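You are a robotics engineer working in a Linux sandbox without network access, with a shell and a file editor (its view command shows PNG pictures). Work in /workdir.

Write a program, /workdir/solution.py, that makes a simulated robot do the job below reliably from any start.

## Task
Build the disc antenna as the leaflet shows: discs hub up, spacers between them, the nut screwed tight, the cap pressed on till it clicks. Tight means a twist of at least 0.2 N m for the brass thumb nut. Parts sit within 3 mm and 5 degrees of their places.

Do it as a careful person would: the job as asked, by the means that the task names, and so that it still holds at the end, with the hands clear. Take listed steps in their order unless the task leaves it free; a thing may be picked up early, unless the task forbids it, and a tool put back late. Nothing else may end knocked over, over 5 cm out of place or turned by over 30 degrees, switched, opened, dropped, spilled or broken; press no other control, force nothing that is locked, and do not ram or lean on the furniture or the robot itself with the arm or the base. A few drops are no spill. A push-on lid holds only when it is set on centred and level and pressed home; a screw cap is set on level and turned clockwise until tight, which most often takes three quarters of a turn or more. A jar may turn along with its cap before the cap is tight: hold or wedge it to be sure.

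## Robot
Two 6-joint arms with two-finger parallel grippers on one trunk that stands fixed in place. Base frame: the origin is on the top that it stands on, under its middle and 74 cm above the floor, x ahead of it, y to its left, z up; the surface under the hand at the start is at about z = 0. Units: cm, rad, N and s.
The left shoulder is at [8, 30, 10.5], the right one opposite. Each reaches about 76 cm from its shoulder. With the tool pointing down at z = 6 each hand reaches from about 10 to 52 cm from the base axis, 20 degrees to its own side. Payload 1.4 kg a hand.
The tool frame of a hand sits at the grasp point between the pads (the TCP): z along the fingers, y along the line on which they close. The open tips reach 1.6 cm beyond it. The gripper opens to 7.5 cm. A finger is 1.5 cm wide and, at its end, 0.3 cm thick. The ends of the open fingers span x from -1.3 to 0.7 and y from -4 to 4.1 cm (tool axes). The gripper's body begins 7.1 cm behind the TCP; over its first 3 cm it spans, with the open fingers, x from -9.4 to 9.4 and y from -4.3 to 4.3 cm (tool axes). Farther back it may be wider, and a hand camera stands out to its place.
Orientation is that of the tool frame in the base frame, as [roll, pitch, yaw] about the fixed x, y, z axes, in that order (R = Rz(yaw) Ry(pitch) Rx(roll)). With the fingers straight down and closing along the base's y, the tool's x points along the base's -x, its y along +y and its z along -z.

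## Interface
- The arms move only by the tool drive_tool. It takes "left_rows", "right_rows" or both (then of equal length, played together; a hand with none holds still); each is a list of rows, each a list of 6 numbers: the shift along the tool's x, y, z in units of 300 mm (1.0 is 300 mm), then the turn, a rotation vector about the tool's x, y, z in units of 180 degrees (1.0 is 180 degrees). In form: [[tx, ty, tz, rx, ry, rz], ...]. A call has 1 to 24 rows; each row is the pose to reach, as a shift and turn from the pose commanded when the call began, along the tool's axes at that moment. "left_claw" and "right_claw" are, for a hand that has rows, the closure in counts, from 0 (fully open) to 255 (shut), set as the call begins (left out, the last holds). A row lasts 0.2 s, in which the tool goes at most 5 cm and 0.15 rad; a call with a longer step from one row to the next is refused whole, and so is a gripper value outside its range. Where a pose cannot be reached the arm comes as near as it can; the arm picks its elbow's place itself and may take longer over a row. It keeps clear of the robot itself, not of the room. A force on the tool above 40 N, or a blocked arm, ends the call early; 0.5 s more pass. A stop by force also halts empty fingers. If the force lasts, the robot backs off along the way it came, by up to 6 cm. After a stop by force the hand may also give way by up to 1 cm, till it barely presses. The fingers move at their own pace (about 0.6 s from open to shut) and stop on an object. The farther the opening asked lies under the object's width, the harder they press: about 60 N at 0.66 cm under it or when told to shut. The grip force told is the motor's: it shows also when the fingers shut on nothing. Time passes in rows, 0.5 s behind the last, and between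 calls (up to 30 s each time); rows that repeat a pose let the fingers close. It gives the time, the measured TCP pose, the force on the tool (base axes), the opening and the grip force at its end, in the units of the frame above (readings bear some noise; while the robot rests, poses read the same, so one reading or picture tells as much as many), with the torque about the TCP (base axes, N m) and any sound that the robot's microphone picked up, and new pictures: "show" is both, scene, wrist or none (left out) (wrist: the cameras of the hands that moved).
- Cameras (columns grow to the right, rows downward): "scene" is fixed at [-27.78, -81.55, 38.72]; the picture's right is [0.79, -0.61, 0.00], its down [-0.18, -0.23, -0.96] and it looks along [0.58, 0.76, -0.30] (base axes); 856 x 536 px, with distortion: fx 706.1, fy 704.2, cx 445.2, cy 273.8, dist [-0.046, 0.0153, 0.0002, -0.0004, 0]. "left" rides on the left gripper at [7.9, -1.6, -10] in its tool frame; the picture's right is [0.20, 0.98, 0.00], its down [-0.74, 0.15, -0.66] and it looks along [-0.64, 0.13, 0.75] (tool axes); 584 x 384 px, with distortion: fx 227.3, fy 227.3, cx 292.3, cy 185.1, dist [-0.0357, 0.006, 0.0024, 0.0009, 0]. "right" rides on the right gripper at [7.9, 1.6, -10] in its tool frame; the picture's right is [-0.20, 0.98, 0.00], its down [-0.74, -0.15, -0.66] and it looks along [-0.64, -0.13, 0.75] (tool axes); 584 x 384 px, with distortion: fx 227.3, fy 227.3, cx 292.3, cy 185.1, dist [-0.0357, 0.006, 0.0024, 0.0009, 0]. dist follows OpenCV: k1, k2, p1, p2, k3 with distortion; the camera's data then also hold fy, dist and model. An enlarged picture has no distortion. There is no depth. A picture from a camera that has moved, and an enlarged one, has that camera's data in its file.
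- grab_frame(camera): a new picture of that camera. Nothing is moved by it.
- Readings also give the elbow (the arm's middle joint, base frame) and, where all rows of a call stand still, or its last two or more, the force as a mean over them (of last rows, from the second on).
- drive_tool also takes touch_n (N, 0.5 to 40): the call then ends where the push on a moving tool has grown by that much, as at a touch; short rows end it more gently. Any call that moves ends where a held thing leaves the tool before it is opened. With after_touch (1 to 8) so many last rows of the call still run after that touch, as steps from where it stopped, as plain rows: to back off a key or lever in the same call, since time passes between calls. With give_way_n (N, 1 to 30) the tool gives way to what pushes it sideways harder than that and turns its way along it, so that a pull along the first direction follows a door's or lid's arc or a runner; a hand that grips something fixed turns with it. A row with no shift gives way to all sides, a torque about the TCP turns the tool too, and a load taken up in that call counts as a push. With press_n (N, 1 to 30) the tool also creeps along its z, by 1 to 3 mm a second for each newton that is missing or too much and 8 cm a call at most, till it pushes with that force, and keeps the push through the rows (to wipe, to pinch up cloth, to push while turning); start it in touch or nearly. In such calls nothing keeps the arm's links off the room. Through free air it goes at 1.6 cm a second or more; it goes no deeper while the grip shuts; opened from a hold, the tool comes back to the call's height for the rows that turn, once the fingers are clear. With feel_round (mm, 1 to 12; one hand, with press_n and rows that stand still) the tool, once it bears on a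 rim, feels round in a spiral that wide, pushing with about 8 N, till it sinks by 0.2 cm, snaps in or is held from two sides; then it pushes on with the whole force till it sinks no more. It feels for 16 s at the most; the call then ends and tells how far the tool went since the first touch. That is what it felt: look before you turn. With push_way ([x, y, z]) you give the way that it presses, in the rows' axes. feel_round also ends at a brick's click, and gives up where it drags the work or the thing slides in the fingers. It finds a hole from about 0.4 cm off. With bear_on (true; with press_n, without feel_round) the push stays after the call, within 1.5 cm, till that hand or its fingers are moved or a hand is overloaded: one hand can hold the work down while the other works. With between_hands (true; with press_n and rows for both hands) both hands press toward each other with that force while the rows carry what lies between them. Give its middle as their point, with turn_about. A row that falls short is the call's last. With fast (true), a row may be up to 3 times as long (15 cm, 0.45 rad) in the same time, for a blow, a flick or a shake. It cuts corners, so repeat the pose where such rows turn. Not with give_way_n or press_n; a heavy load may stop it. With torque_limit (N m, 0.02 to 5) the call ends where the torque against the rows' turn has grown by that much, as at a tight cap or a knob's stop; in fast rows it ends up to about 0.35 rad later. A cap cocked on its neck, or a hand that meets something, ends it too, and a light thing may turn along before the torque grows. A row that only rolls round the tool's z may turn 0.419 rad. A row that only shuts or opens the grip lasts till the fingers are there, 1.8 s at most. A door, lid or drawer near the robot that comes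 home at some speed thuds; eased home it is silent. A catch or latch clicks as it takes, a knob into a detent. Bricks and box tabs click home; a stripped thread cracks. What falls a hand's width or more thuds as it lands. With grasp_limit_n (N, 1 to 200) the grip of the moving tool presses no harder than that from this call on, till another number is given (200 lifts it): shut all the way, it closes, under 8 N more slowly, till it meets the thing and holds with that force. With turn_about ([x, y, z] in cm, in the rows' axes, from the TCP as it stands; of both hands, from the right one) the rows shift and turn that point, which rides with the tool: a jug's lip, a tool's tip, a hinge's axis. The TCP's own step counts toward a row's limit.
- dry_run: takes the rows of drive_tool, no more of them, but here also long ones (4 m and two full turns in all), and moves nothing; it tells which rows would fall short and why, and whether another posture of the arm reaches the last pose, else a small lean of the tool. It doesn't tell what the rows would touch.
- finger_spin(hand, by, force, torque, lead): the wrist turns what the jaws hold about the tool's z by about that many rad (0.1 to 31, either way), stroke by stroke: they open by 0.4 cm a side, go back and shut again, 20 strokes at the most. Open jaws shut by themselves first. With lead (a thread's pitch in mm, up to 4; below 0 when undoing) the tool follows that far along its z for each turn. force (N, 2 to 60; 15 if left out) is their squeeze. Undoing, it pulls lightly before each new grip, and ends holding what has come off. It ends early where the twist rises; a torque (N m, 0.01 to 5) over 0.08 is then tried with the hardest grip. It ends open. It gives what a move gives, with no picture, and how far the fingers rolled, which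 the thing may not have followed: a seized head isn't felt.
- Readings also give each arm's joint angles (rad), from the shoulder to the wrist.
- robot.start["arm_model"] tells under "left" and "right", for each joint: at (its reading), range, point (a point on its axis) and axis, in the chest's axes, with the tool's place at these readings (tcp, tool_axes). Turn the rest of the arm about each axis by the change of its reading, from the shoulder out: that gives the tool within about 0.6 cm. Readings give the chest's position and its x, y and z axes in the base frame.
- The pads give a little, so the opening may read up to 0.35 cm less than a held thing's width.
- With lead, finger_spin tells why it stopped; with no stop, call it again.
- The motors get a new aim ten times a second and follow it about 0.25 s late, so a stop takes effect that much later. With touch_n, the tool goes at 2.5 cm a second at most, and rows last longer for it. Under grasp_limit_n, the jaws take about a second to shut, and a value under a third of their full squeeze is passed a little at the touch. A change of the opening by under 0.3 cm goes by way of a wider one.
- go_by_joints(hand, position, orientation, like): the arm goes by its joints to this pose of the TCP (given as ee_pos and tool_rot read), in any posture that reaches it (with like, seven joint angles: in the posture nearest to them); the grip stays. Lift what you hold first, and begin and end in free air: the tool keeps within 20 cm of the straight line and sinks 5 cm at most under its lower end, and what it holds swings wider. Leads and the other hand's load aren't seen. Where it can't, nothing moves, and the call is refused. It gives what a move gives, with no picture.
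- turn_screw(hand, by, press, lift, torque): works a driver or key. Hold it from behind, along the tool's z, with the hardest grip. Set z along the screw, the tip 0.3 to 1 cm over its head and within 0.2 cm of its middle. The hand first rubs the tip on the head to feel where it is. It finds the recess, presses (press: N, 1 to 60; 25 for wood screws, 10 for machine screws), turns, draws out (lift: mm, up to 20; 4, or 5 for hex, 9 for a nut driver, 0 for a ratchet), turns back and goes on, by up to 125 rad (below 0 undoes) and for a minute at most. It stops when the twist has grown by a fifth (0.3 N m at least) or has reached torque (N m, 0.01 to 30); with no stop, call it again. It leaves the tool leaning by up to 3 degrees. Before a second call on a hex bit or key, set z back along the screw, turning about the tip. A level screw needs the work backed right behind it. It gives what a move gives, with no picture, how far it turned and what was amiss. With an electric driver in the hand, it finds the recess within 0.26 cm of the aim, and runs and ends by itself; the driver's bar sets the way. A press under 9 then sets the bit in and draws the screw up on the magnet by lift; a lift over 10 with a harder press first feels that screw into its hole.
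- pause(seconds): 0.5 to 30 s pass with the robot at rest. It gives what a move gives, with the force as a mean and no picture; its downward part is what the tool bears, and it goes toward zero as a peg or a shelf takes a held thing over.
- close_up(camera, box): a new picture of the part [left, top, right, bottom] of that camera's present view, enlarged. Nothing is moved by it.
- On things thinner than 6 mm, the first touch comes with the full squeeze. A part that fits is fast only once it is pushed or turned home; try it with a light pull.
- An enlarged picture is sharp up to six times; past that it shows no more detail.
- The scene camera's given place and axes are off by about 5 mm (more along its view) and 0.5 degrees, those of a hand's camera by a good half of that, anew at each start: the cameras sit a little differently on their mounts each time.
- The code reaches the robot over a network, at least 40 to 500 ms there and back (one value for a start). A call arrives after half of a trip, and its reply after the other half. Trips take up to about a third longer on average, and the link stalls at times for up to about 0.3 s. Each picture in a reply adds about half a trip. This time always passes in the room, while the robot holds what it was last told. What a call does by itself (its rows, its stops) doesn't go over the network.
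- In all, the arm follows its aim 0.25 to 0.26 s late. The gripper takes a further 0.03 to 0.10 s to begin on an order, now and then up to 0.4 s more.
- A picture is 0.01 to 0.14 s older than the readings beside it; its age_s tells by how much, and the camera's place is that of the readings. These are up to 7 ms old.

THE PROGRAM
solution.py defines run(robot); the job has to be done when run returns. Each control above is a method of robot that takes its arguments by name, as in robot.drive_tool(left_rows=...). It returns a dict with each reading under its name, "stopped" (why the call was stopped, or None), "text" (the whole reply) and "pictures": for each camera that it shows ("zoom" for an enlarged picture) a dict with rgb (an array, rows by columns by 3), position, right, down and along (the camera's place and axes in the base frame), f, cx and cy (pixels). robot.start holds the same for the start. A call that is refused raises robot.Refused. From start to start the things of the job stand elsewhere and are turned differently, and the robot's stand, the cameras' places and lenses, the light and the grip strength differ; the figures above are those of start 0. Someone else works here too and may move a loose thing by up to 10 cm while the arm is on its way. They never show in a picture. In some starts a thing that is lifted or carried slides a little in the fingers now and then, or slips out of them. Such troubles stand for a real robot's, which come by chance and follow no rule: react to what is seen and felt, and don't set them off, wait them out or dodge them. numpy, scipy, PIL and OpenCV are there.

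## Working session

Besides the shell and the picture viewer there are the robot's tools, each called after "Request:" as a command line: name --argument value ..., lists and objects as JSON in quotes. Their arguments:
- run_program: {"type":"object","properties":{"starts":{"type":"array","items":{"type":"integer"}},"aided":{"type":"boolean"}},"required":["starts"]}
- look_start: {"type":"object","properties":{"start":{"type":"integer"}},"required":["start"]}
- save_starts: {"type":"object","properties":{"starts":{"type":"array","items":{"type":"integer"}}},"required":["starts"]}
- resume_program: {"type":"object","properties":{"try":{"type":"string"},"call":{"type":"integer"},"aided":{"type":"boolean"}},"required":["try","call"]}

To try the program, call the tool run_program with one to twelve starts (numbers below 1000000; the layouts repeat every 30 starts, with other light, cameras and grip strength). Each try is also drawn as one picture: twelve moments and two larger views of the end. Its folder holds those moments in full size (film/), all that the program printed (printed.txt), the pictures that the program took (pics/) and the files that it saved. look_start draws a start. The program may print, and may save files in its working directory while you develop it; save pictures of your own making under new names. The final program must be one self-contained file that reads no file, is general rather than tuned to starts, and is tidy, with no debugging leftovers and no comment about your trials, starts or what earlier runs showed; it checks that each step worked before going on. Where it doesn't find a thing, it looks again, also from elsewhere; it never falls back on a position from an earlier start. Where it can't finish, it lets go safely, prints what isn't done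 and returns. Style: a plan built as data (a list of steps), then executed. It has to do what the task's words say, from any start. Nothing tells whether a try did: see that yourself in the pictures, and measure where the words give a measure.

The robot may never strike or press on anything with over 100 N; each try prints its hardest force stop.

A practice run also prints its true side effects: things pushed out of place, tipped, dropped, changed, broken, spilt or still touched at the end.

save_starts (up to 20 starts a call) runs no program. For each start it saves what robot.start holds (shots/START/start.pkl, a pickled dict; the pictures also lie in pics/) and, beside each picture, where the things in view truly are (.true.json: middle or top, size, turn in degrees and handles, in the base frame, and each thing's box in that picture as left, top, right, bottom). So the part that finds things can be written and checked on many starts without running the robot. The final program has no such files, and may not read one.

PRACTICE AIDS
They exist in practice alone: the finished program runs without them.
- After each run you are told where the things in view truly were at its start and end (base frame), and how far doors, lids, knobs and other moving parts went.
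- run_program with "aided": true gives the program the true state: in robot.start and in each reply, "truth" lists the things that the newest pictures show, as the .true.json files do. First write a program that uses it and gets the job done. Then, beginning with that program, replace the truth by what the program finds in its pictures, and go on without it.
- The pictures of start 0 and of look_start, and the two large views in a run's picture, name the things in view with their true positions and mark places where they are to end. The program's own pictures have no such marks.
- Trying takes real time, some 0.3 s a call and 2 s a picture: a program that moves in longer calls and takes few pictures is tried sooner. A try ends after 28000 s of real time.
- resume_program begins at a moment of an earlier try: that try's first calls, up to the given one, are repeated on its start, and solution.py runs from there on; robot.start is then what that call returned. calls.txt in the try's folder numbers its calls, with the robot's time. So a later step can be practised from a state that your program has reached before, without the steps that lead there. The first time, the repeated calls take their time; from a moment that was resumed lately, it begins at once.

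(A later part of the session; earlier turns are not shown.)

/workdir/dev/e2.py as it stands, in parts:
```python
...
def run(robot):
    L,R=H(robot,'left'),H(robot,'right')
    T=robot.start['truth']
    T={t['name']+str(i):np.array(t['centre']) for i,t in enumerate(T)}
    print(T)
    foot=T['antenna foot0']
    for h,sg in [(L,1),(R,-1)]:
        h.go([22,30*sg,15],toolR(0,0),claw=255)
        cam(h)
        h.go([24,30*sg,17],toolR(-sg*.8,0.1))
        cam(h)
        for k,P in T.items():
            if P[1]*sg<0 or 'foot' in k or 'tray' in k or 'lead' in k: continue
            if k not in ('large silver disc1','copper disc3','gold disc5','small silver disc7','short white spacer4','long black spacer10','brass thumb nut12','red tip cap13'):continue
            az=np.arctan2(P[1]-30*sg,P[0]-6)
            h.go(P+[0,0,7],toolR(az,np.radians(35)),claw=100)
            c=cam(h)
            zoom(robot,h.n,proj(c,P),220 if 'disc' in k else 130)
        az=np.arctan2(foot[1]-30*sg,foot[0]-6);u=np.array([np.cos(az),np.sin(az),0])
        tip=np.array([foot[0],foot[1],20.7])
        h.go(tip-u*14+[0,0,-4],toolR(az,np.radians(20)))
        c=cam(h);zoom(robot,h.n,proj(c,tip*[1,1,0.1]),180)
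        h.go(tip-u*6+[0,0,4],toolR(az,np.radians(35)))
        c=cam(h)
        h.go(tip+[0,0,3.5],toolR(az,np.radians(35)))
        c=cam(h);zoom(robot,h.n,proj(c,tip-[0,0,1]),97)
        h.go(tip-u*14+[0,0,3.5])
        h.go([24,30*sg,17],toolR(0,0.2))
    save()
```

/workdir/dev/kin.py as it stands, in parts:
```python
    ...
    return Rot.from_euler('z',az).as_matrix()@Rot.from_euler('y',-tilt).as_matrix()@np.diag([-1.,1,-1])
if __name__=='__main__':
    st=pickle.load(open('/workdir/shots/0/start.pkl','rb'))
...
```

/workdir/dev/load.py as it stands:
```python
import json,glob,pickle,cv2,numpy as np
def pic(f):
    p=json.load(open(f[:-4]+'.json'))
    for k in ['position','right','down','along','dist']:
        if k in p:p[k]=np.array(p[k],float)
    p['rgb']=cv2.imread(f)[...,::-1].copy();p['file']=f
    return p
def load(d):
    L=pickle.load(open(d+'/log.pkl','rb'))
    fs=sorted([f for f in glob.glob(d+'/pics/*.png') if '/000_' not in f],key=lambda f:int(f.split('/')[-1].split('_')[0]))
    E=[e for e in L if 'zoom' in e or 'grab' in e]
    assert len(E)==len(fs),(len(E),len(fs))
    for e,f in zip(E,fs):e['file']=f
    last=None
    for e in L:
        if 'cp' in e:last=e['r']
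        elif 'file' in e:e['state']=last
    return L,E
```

```bash
cd /workdir; mkdir -p src; cat > src/a_geom.py <<'EOF'
import cv2
import numpy as np
from scipy import ndimage
from scipy.optimize import least_squares
from scipy.spatial.transform import Rotation

UP = np.array([0.0, 0.0, 1.0])
DEG = np.pi / 180
norm = np.linalg.norm


# ---------------------------------------------------------------- geometry

def unit(v):
    return v / norm(v, axis=-1, keepdims=True)


def spin(rotvec):
    return cv2.Rodrigues(np.asarray(rotvec, float))[0]


def rotvec(R):
    return Rotation.from_matrix(R).as_rotvec()


def swing(a, b):
    """The shortest turn that takes the direction a to b."""
    c = np.cross(a, b)
    return spin(c * np.arctan2(norm(c), a @ b) / max(norm(c), 1e-12))


def angle(a, b):
    return np.arctan2(norm(np.cross(a, b)), a @ b)


def heading(azimuth):
    return np.array([np.cos(azimuth), np.sin(azimuth), 0.0])


def leaning(azimuth, lean):
    """Tool axes for fingers that point down and lean toward an azimuth, closing level."""
    return spin(UP * azimuth) @ spin([0, -lean, 0]) @ np.diag([-1.0, 1.0, -1.0])


class View:
    """A picture with its camera, placed in some frame."""

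    def __init__(self, picture, eye, axes):
        self.picture, self.eye, self.axes = picture, eye, axes
        self.rgb = picture["rgb"].astype(np.float32)
        self.size = np.array(self.rgb.shape[1::-1])
        self.focal = np.array([picture["f"], picture.get("fy", picture["f"])])
        self.centre = np.array([picture["cx"], picture["cy"]])
        self.dist = np.asarray(picture.get("dist", np.zeros(5)), float)

    def bend(self, xy):
        k1, k2, p1, p2, k3 = self.dist
        x, y = xy[..., 0], xy[..., 1]
        r2 = np.minimum(x * x + y * y, 4.0)
        radial = 1 + r2 * (k1 + r2 * (k2 + r2 * k3))
        return np.stack([x * radial + 2 * p1 * x * y + p2 * (r2 + 2 * x * x),
                         y * radial + 2 * p2 * x * y + p1 * (r2 + 2 * y * y)], -1)

    def project(self, points):
        local = (np.asarray(points) - self.eye) @ self.axes
        return self.bend(local[..., :2] / np.maximum(local[..., 2:], 0.1)) * self.focal + self.centre

    def rays(self, pixels):
        seen = (np.asarray(pixels, float) - self.centre) / self.focal
        xy = seen
        for _ in range(5):
            xy = xy + seen - self.bend(xy)
        return unit(np.concatenate([xy, np.ones_like(xy[..., :1])], -1)) @ self.axes.T

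    def on_level(self, pixels, z):
        rays = self.rays(pixels)
        return self.eye + rays * (z - self.eye[2]) / np.minimum(rays[..., 2:], -0.02)

    def inside(self, pixels, margin=0):
        return np.all((pixels >= margin) & (pixels <= self.size - 1 - margin), -1)

    def scale(self, point):
        """Pixels to the centimetre at a point."""
        return self.focal[0] / max((point - self.eye) @ self.axes[:, 2], 0.1)


def sample(image, pixels):
    flat = pixels.reshape(len(pixels), -1, 2).astype(np.float32)
    values = cv2.remap(image, flat, None, cv2.INTER_LINEAR, borderMode=cv2.BORDER_REPLICATE)
    return values.reshape(pixels.shape[:-1] + image.shape[2:])


class Solid:
    """A turned part: cones (radius below, radius above, from, to) and rings (radius, height)."""

    def __init__(self, cones, rings=()):
        self.cones, self.rings = cones, rings
        self.radius = max(max(c[:2]) for c in cones)
        self.height = max(c[3] for c in cones)
        self.middle = (self.height + min(c[2] for c in cones)) / 2

    def hides(self, points, eye):
        """Which points, in the part's own axes, lie behind or in it."""
        way = eye - points
        way[:, 2] = np.where(np.abs(way[:, 2]) < 1e-6, 1e-6, way[:, 2])
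        nearest = -(points[:, :2] * way[:, :2]).sum(1) / np.maximum((way[:, :2] ** 2).sum(1), 1e-9)
        hidden = np.zeros(len(points), bool)
        for r0, r1, z0, z1 in self.cones:
            a, b = (z0 + 0.002 - points[:, 2]) / way[:, 2], (z1 - 0.002 - points[:, 2]) / way[:, 2]
            first, last = np.maximum(np.minimum(a, b), 0), np.maximum(a, b)
            for t in (first, last, np.clip(nearest, first, last)):
                p = points + way * t[:, None]
                radius = r0 + (r1 - r0) * (p[:, 2] - z0) / (z1 - z0)
                hidden |= (last > first) & (norm(p[:, :2], axis=1) < radius - 0.002)
        return hidden

    def edges(self, base, axis, eye, step):
        """Visible edge points with their directions, about a step apart."""
        frame = swing(UP, axis) if axis[2] > -0.99 else np.diag([1.0, -1.0, -1.0])
        eye = (eye - base) @ frame
        circles = sorted({(c[0], c[2]) for c in self.cones} | {(c[1], c[3]) for c in self.cones}
                         | set(self.rings))
        points, ways = [], []
        for r, z in circles:
            a = np.linspace(0, 2 * np.pi, int(np.clip(2 * np.pi * r / step, 16, 200)), endpoint=False)
            points.append(np.c_[r * np.cos(a), r * np.sin(a), 0 * a + z])
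            ways.append(np.c_[-np.sin(a), np.cos(a), 0 * a])
        for r0, r1, z0, z1 in self.cones:
            at_eye = (r0 + (r1 - r0) * (eye[2] - z0) / (z1 - z0)) / max(norm(eye[:2]), 1e-6)
            count = int((z1 - z0) / step)
            if abs(at_eye) < 1 and count:
                t = (np.arange(count)[:, None] + 0.5) / count
                for side in (-1, 1):
                    out = heading(np.arctan2(eye[1], eye[0]) + side * np.arccos(at_eye))
                    low, high = out * r0 + UP * z0, out * r1 + UP * z1
                    points.append(low + (high - low) * t)
                    ways.append(np.tile(unit(high - low), (count, 1)))
        points, ways = np.vstack(points), np.vstack(ways)
        seen = ~self.hides(points, eye)
        return base + points[seen] @ frame.T, ways[seen] @ frame.T

    def silhouette(self, view, base, axis):
        frame = swing(UP, axis) if axis[2] > -0.99 else np.diag([1.0, -1.0, -1.0])
        a = np.linspace(0, 2 * np.pi, 40, endpoint=False)
        ring = np.c_[np.cos(a), np.sin(a), 0 * a]
        mask = np.zeros(view.rgb.shape[:2], np.uint8)
        for r0, r1, z0, z1 in self.cones:
            rim = base + np.vstack([ring * r0 + UP * z0, ring * r1 + UP * z1]) @ frame.T
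            pixels = np.clip(view.project(rim), -3000, 3000)
            cv2.fillConvexPoly(mask, cv2.convexHull(np.int32(pixels * 16)), 1, shift=4)
        return mask > 0


def edge_candidates(image, pixels, normals, reach):
    """For each pixel, the offsets along its normal at which the picture has edges, and their strength."""
    steps = np.arange(-reach - 1, reach + 1.01, 0.5)
    along = np.array([-1.5, 0, 1.5])[:, None] * (normals[:, None, None, ::-1] * [1, -1])
    lines = sample(image, pixels[:, None, None] + steps[:, None, None] * normals[:, None, None] + along)
    lines = lines.mean(2).reshape(len(pixels), len(steps), -1)
    slope = norm(ndimage.gaussian_filter1d(lines, 1.4, axis=1, order=1, mode="nearest"), axis=2) * 2
    before, here, after = slope[:, :-2], slope[:, 1:-1], slope[:, 2:]
    peak = (here > before) & (here >= after)
    offsets = steps[1:-1] + 0.25 * (before - after) / np.minimum(before - 2 * here + after, -1e-6)
    strength = np.where(peak, np.clip((here - 1.5) / (here + 6.0), 0, None), 0)
    best = np.argsort(-strength, 1)[:, :6]
    return np.take_along_axis(offsets, best, 1), np.take_along_axis(strength, best, 1)


def rigid_slopes(view, points, ways, pivot):
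    """Pixels and normals of edge points, and their shift along the normal for a small rigid motion."""
    pixels = view.project(points)
    normals = unit(view.project(points + 0.01 * ways) - pixels + 1e-9)[:, ::-1] * [1, -1]
    shift = np.stack([((view.project(points + 0.01 * e) - pixels) * normals).sum(1) * 100
                      for e in np.eye(3)], 1)
    return pixels, normals, np.hstack([shift, np.cross(points - pivot, shift)])


def settle_edges(slopes, offsets, strength, prior, pull, start, widths):
    """Soft matching of model edges to picture edges, ever narrower; gives the motion and its certainty."""
    motion = start
    for width in widths:
        for _ in range(3):
            miss = offsets - (slopes @ motion)[:, None]
            odds = strength * np.exp(-0.5 * (miss / width) ** 2)
            share = odds / (odds.sum(1, keepdims=True) + 0.08)
            weight = share.sum(1) / (3 * width) ** 2
            certainty = (slopes.T * weight) @ slopes
            motion = np.linalg.solve(certainty + prior,
                                     slopes.T @ (share * offsets).sum(1) / (3 * width) ** 2 + prior @ pull)
    miss = offsets - (slopes @ motion)[:, None]
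    support = (np.minimum(strength / 0.4, 1) * np.exp(-0.5 * (miss / 1.0) ** 2)).max(1)
    return motion, certainty, support


class Fit:
    """Where a part is: the middle of its underside, its axis, and the share of its edges that were found."""

    def __init__(self, base, axis, score=0.0, certainty=None):
        self.base, self.axis, self.score, self.certainty = base, axis, score, certainty


def fit_solid(view, solid, base, axis, shift_sd, turn_sd, reach, blocked=None):
    """Lay a part's edges on those of the picture, starting at most reach pixels off."""
    prior = np.diag(1 / np.r_[np.ones(3) * shift_sd, np.ones(3) * turn_sd] ** 2)
    middle = first_middle = base + axis * solid.middle
    first_axis, fit = axis, Fit(base, axis)
    for reach in (reach, max(reach / 2, 3), 3):
        points, ways = solid.edges(fit.base, fit.axis, view.eye, 4 / view.scale(middle))
        pixels, normals, slopes = rigid_slopes(view, points, ways, middle)
        usable = view.inside(pixels, 3)
        if blocked is not None:
            usable &= sample(blocked, pixels[:, None])[:, 0] == 0
        if usable.sum() < 12:
            return Fit(base, axis)
        offsets, strength = edge_candidates(view.rgb, pixels[usable], normals[usable], reach)
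        motion, certainty, support = settle_edges(
            slopes[usable], offsets, strength, prior, np.r_[first_middle - middle, np.cross(fit.axis, first_axis)],
            np.zeros(6), np.geomspace(reach / 2, 0.6, 5))
        middle, new_axis = middle + motion[:3], spin(motion[3:]) @ fit.axis
        fit = Fit(middle - new_axis * solid.middle, new_axis, support.mean(), certainty)
    return fit
EOF
cat > dev/dims.py <<'EOF'
import sys;sys.path[:0]=['dev','src']
from load import *
from a_geom import *
np.set_printoptions(precision=3,suppress=True,linewidth=200)
def view(p): return View(p,p['position'],np.stack([p['right'],p['down'],p['along']],1))
def disc(r): return Solid([(r,r,0,.15),(.8,.8,.15,1.2)],[(.36,1.2)])
S={'large silver disc':disc(4.8),'copper disc':disc(3.4),'gold disc':disc(2.7),'small silver disc':disc(2.1),
'short white spacer':Solid([(.75,.75,0,1.1)],[(.36,1.1)]),'long black spacer':Solid([(.75,.75,0,2.)],[(.36,2.)]),
'brass thumb nut':Solid([(.8,.8,0,.4),(1.3,1.3,.4,1.4)],[(.33,1.4)]),'red tip cap':Solid([(.7,.7,0,1.35),(.7,.5,1.35,1.6)])}
def draw(v,solid,fit,k=2,col=(255,0,255)):
    im=cv2.resize(v.picture['rgb'][...,::-1],None,fx=k,fy=k,interpolation=cv2.INTER_CUBIC)
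    P,_=solid.edges(fit.base,fit.axis,v.eye,6/v.scale(fit.base))
    px=(v.project(P)+.5)*k-.5
    for x,y in px: cv2.circle(im,(int(x*16),int(y*16)),12,col,-1,cv2.LINE_AA,4)
    lo=np.maximum(px.min(0)-20,0).astype(int);hi=(px.max(0)+20).astype(int)
    return im[lo[1]:hi[1],lo[0]:hi[0]]
def mont(ims,f,cols=4,w=400,h=300):
    M=np.zeros((-(-len(ims)//cols)*h,cols*w,3),np.uint8)
    for i,im in enumerate(ims):
        if im.size==0: continue
        s=min(w/im.shape[1],h/im.shape[0]);im=cv2.resize(im,None,fx=s,fy=s,interpolation=cv2.INTER_AREA if s<1 else cv2.INTER_CUBIC)[:h,:w]
        M[i//cols*h:i//cols*h+im.shape[0],i%cols*w:i%cols*w+im.shape[1]]=im
    cv2.imwrite(f,M)
def initial(v,solid,P,grey):
    f=cv2.GaussianBlur(v.rgb,(0,0),1.5)+3
    fg=np.log(f[...,0]/f[...,1])-grey>-.13
    fg=ndimage.binary_opening(ndimage.binary_fill_holes(fg),iterations=4)
    lab,n=ndimage.label(fg)
    c=v.project(P);best=None
    a0=solid.silhouette(v,P*[1,1,0]+UP*.4,UP).sum()
    for i in range(1,n+1):
        m=lab==i;cm=np.array(ndimage.center_of_mass(m))[::-1];cost=norm(cm-c)/100+3*abs(np.log(m.sum()/a0))
        if best is None or cost<best[0]:best=(cost,m,cm)
    _,m,cm=best;b=P*[1,1,0]+UP*.4
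    for _ in range(4):
        s=solid.silhouette(v,b,UP);cs=np.array(ndimage.center_of_mass(s))[::-1]
        d=norm(b-v.eye)*np.sqrt(s.sum()/m.sum());b=v.eye+v.rays(v.project(b)+cm-cs)*d
    return b
if __name__=='__main__':
  ims=[]
  for s in [9,16,2]:
    L,E=load(f'runs/009_start{s}')
    for i,e in enumerate(E):
        if isinstance(e.get('what'),dict):
            t=e['what'];v=view(pic(e['file']));solid=S[t['name']]
            w=pic(E[i-1]['file'])['rgb'][335:375,230:350].reshape(-1,3).mean(0)+3
            b=initial(v,solid,np.array(t['centre']),np.log(w[0]/w[1]))
            fit=fit_solid(v,solid,b,UP,1,5*DEG,10)
            print(s,e['zoom'],t['name'][:12],t['centre'][:2],fit.base-np.r_[t['centre'][:2],.4],np.cross(UP,fit.axis)/DEG,round(fit.score,2))
            if s==9:ims.append(draw(v,solid,fit))
  mont(ims,'/tmp/a.png')
EOF
python3 dev/dims.py
```

```text
9 left large silver [35.0, 35.4] [ 0.69  -0.157 -0.453] [-1.552  0.265  0.   ] 0.84
9 left copper disc [37.4, 25.0] [ 0.572 -0.353 -0.498] [-1.8    0.705  0.   ] 0.84
9 left gold disc [23.3, 35.2] [ 0.712 -0.59  -0.214] [-1.739  0.166  0.   ] 0.83
9 left small silver [23.8, 23.0] [ 0.121 -0.869 -0.277] [-2.17   1.327  0.   ] 0.76
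9 left small silver [26.2, 29.0] [ 0.443 -0.776 -0.306] [-2.027  0.464  0.   ] 0.74
9 right short white  [24.7, -17.1] [-0.397  1.246  0.431] [ 4.896  2.012 -0.   ] 0.8
9 right short white  [24.1, -25.8] [0.062 1.109 0.393] [ 4.698  0.726 -0.   ] 0.82
9 right long black s [24.0, -32.8] [ 5.428  2.972 -2.604] [ 4.207 -1.531  0.   ] 0.37
9 right long black s [30.8, -18.9] [0.332 1.004 0.198] [ 4.599  0.596 -0.   ] 0.8
9 right long black s [30.7, -25.9] [ 5.448  0.996 -2.812] [ 4.583 -3.025  0.   ] 0.38
9 right small silver [38.0, -19.1] [0.362 0.84  0.289] [ 4.691 -0.109  0.   ] 0.75
9 right brass thumb  [38.7, -27.2] [0.733 0.498 0.163] [ 4.202 -1.405  0.   ] 0.77
9 right red tip cap [38.6, -33.4] [0.817 0.257 0.299] [ 2.718 -6.237  0.   ] 0.68
16 left large silver [39.5, 35.3] [ 0.266 -0.124  0.15 ] [-0.   -0.28  0.  ] 0.83
16 left copper disc [41.7, 24.9] [ 0.193 -0.396  0.095] [-0.248 -0.217  0.   ] 0.85
16 left gold disc [27.7, 35.2] [ 0.35  -0.165  0.287] [-0.192 -0.939  0.   ] 0.84
16 left small silver [27.5, 21.1] [ 0.169 -0.427  0.187] [-1.102 -0.665  0.   ] 0.78
16 left small silver [32.5, 28.5] [ 0.18  -0.23   0.115] [-0.256 -0.433  0.   ] 0.72
16 right short white  [27.8, -24.9] [0.495 0.426 0.621] [ 0.487 -3.09   0.   ] 0.78
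16 right long black s [28.0, -31.9] [ 8.461 -6.546 -5.167] [ 5.216 11.439 -0.   ] 0.27
16 right long black s [32.5, -19.4] [ 5.605  1.948 -2.263] [ 2.246 -6.934  0.   ] 0.38
16 right long black s [34.4, -24.7] [ 7.913  0.373 -3.294] [-0.27   6.056  0.   ] 0.28
16 right small silver [40.1, -17.6] [0.603 0.595 0.72 ] [ 0.855 -3.432  0.   ] 0.72
16 right brass thumb  [42.4, -25.6] [0.769 0.194 0.66 ] [-0.055 -3.617  0.   ] 0.8
16 right red tip cap [42.6, -31.8] [ 0.727 -0.064  0.815] [-1.44  -7.807  0.   ] 0.66
2 left large silver [30.8, 23.8] [ 0.16   0.049 -0.472] [-0.451  1.155  0.   ] 0.76
2 left copper disc [32.8, 13.4] [-0.023 -0.156 -0.47 ] [-0.395  1.375  0.   ] 0.8
2 left gold disc [19.0, 24.0] [-0.612  0.278 -0.515] [ 0.805  2.961 -0.   ] 0.73
2 left small silver [19.1, 11.8] [-0.21   0.291 -0.498] [ 0.479  1.851 -0.   ] 0.71
2 left small silver [23.6, 17.2] [-0.228  0.189 -0.537] [ 0.242  1.938 -0.   ] 0.71
2 right short white  [17.8, -32.5] [ 0.879 -0.548 -0.165] [-1.989 -1.759  0.   ] 0.81
2 right short white  [17.8, -39.5] [ 0.549 -1.171 -0.047] [-3.098 -1.219  0.   ] 0.78
2 right long black s [17.8, -46.5] [-0.094 -4.98  -2.402] [ 6.245 -1.551  0.   ] 0.4
2 right long black s [24.4, -32.5] [ 5.779 -6.91  -4.817] [ 3.66  -1.952  0.   ] 0.24
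2 right long black s [24.4, -39.5] [ 4.418 -7.996 -4.661] [ 0.12  -1.997  0.   ] 0.26
2 right small silver [34.2, -34.4] [0.906 0.16  0.046] [-0.675 -2.145  0.   ] 0.75
2 right brass thumb  [33.7, -40.1] [ 0.994 -0.224 -0.043] [-1.306 -2.267  0.   ] 0.77
2 right red tip cap [32.4, -46.9] [ 0.719 -0.427  0.177] [-4.636 -5.051  0.   ] 0.67
```

View /tmp/a.png

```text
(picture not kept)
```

```bash
cd /workdir
cat > dev/dims2.py <<'EOF'
from dims import *
def initial(v,solid,P,grey,dark):
    f=cv2.GaussianBlur(v.rgb,(0,0),1.5)+3
    fg=np.log(f[...,0]/f[...,1])-grey>-.13
    if dark: fg|=f[...,1]<.45*np.median(f[...,1])
    fg=ndimage.binary_opening(ndimage.binary_fill_holes(fg),iterations=4)
    lab,n=ndimage.label(fg)
    c=v.project(P);best=None
    a0=solid.silhouette(v,P*[1,1,0]+UP*.4,UP).sum()
    for i in range(1,n+1):
        m=lab==i;cm=np.array(ndimage.center_of_mass(m))[::-1];cost=norm(cm-c)/100+3*abs(np.log(m.sum()/a0))
        if best is None or cost<best[0]:best=(cost,m,cm)
    _,m,cm=best;b=P*[1,1,0]+UP*.4
    for _ in range(4):
        s=solid.silhouette(v,b,UP);cs=np.array(ndimage.center_of_mass(s))[::-1]
        d=norm(b-v.eye)*np.sqrt(s.sum()/m.sum());b=v.eye+v.rays(v.project(b)+cm-cs)*d
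    return b
D=[]
for s in [9,16,2]:
    L,E=load(f'runs/009_start{s}')
    for i,e in enumerate(E):
        if isinstance(e.get('what'),dict):
            t=e['what'];v=view(pic(e['file']));solid=S[t['name']]
            w=pic(E[i-1]['file'])['rgb'][335:375,230:350].reshape(-1,3).mean(0)+3
            b=initial(v,solid,np.array(t['centre']),np.log(w[0]/w[1]),'black' in t['name'])
            fit=fit_solid(v,solid,b,UP,1,5*DEG,10)
            D.append((s,e,t,v,fit))
            if 'black' in t['name']:print(s,e['zoom'],t['name'][:12],t['centre'][:2],fit.base-np.r_[t['centre'][:2],.4],np.cross(UP,fit.axis)/DEG,round(fit.score,2))
pickle.dump(D,open('/tmp/D.pkl','wb'))
def tune(name,make,x0,steps):
    dd=[d for d in D if name in d[2]['name']][:8]
    def sc(x):
        so=make(*x);return np.mean([fit_solid(d[3],so,d[4].base,d[4].axis,1,5*DEG,6).score for d in dd])
    x=np.array(x0,float);best=sc(x)
    for k in [1,1,.5,.25]:
        for i in range(len(x)):
            for sg in (1,-1):
                while True:
                    y=x.copy();y[i]+=sg*k*steps[i];b=sc(y)
                    if b>best:x,best=y,b
                    else:break
    print(name,x,best);return make(*x)
for n,r in [('large',4.8),('copper',3.4),('gold',2.7),('small',2.1)]:
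    tune(n,lambda t,h,H,o:Solid([(r,r,0,t),(h,h,t,H)],[(o,H)]),[.15,.8,1.2,.38],[.02,.02,.02,.02])
tune('white',lambda H,o:Solid([(.75,.75,0,H)],[(o,H)]),[1.1,.38],[.02,.02])
tune('black',lambda H,o:Solid([(.75,.75,0,H)],[(o,H)]),[2,.38],[.02,.02])
tune('nut',lambda a,o:Solid([(.8,.8,0,a),(1.28,1.28,a,1.4)],[(o,1.4)]),[.4,.33],[.02,.02])
tune('cap',lambda a,b,c,H:Solid([(.7,.7,0,b),(.7,c,b,H)],[(.7,a)]),[1.1,1.4,.5,1.65],[.03,.03,.03,.03])
EOF
python3 dev/dims2.py
```

```text
9 right long black s [24.0, -32.8] [0.692 0.739 0.442] [ 3.813 -0.924  0.   ] 0.88
9 right long black s [30.8, -18.9] [0.32  1.    0.208] [ 4.625  0.585 -0.   ] 0.79
9 right long black s [30.7, -25.9] [0.61  0.814 0.211] [ 4.214 -0.603  0.   ] 0.82
16 right long black s [28.0, -31.9] [ 0.678 -0.225  0.563] [-0.686 -2.412  0.   ] 0.81
16 right long black s [32.5, -19.4] [0.651 0.783 0.666] [ 0.841 -3.025  0.   ] 0.77
16 right long black s [34.4, -24.7] [0.741 0.269 0.61 ] [ 0.389 -3.082  0.   ] 0.78
2 right long black s [17.8, -46.5] [ 0.387 -1.177  0.132] [-1.503 -0.734  0.   ] 0.82
2 right long black s [24.4, -32.5] [ 1.079 -0.349 -0.059] [-1.205 -2.04   0.   ] 0.84
2 right long black s [24.4, -39.5] [ 0.914 -0.756  0.01 ] [-1.998 -1.557  0.   ] 0.85
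large [0.24  0.785 1.225 0.33 ] 0.8944016486875573
copper [0.145 0.78  1.17  0.38 ] 0.8937539218107989
gold [0.15  0.785 1.17  0.385] 0.8478357907167803
small [0.16  0.78  1.185 0.385] 0.7812349224327325
white [1.07  0.395] 0.8721623466337801
black [2.03 0.4 ] 0.8584337476728758
nut [0.455 0.33 ] 0.8461302491625835
cap [1.107 1.34  0.53  1.612] 0.7205949294950292
```

```bash
cd /workdir; cat > /tmp/t.py <<'EOF'
import sys;sys.path.insert(0,'dev')
from dims import *
ims=[]
for s in [9,16,2]:
    L,E=load(f'runs/009_start{s}')
    R=[i for i,e in enumerate(E) if e.get('what')=='rod']
    for i in [R[0],R[4]]:
        ims+= [cv2.imread(E[i-5]['file']),cv2.imread(E[i-3]['file']),cv2.imread(E[i]['file'])]
mont(ims,'/tmp/a.png',6,300,200)
mont(ims[:6]+ims[12:],'/tmp/a.png',3,520,342)
EOF
python3 /tmp/t.py
```

```text
(no output)
```

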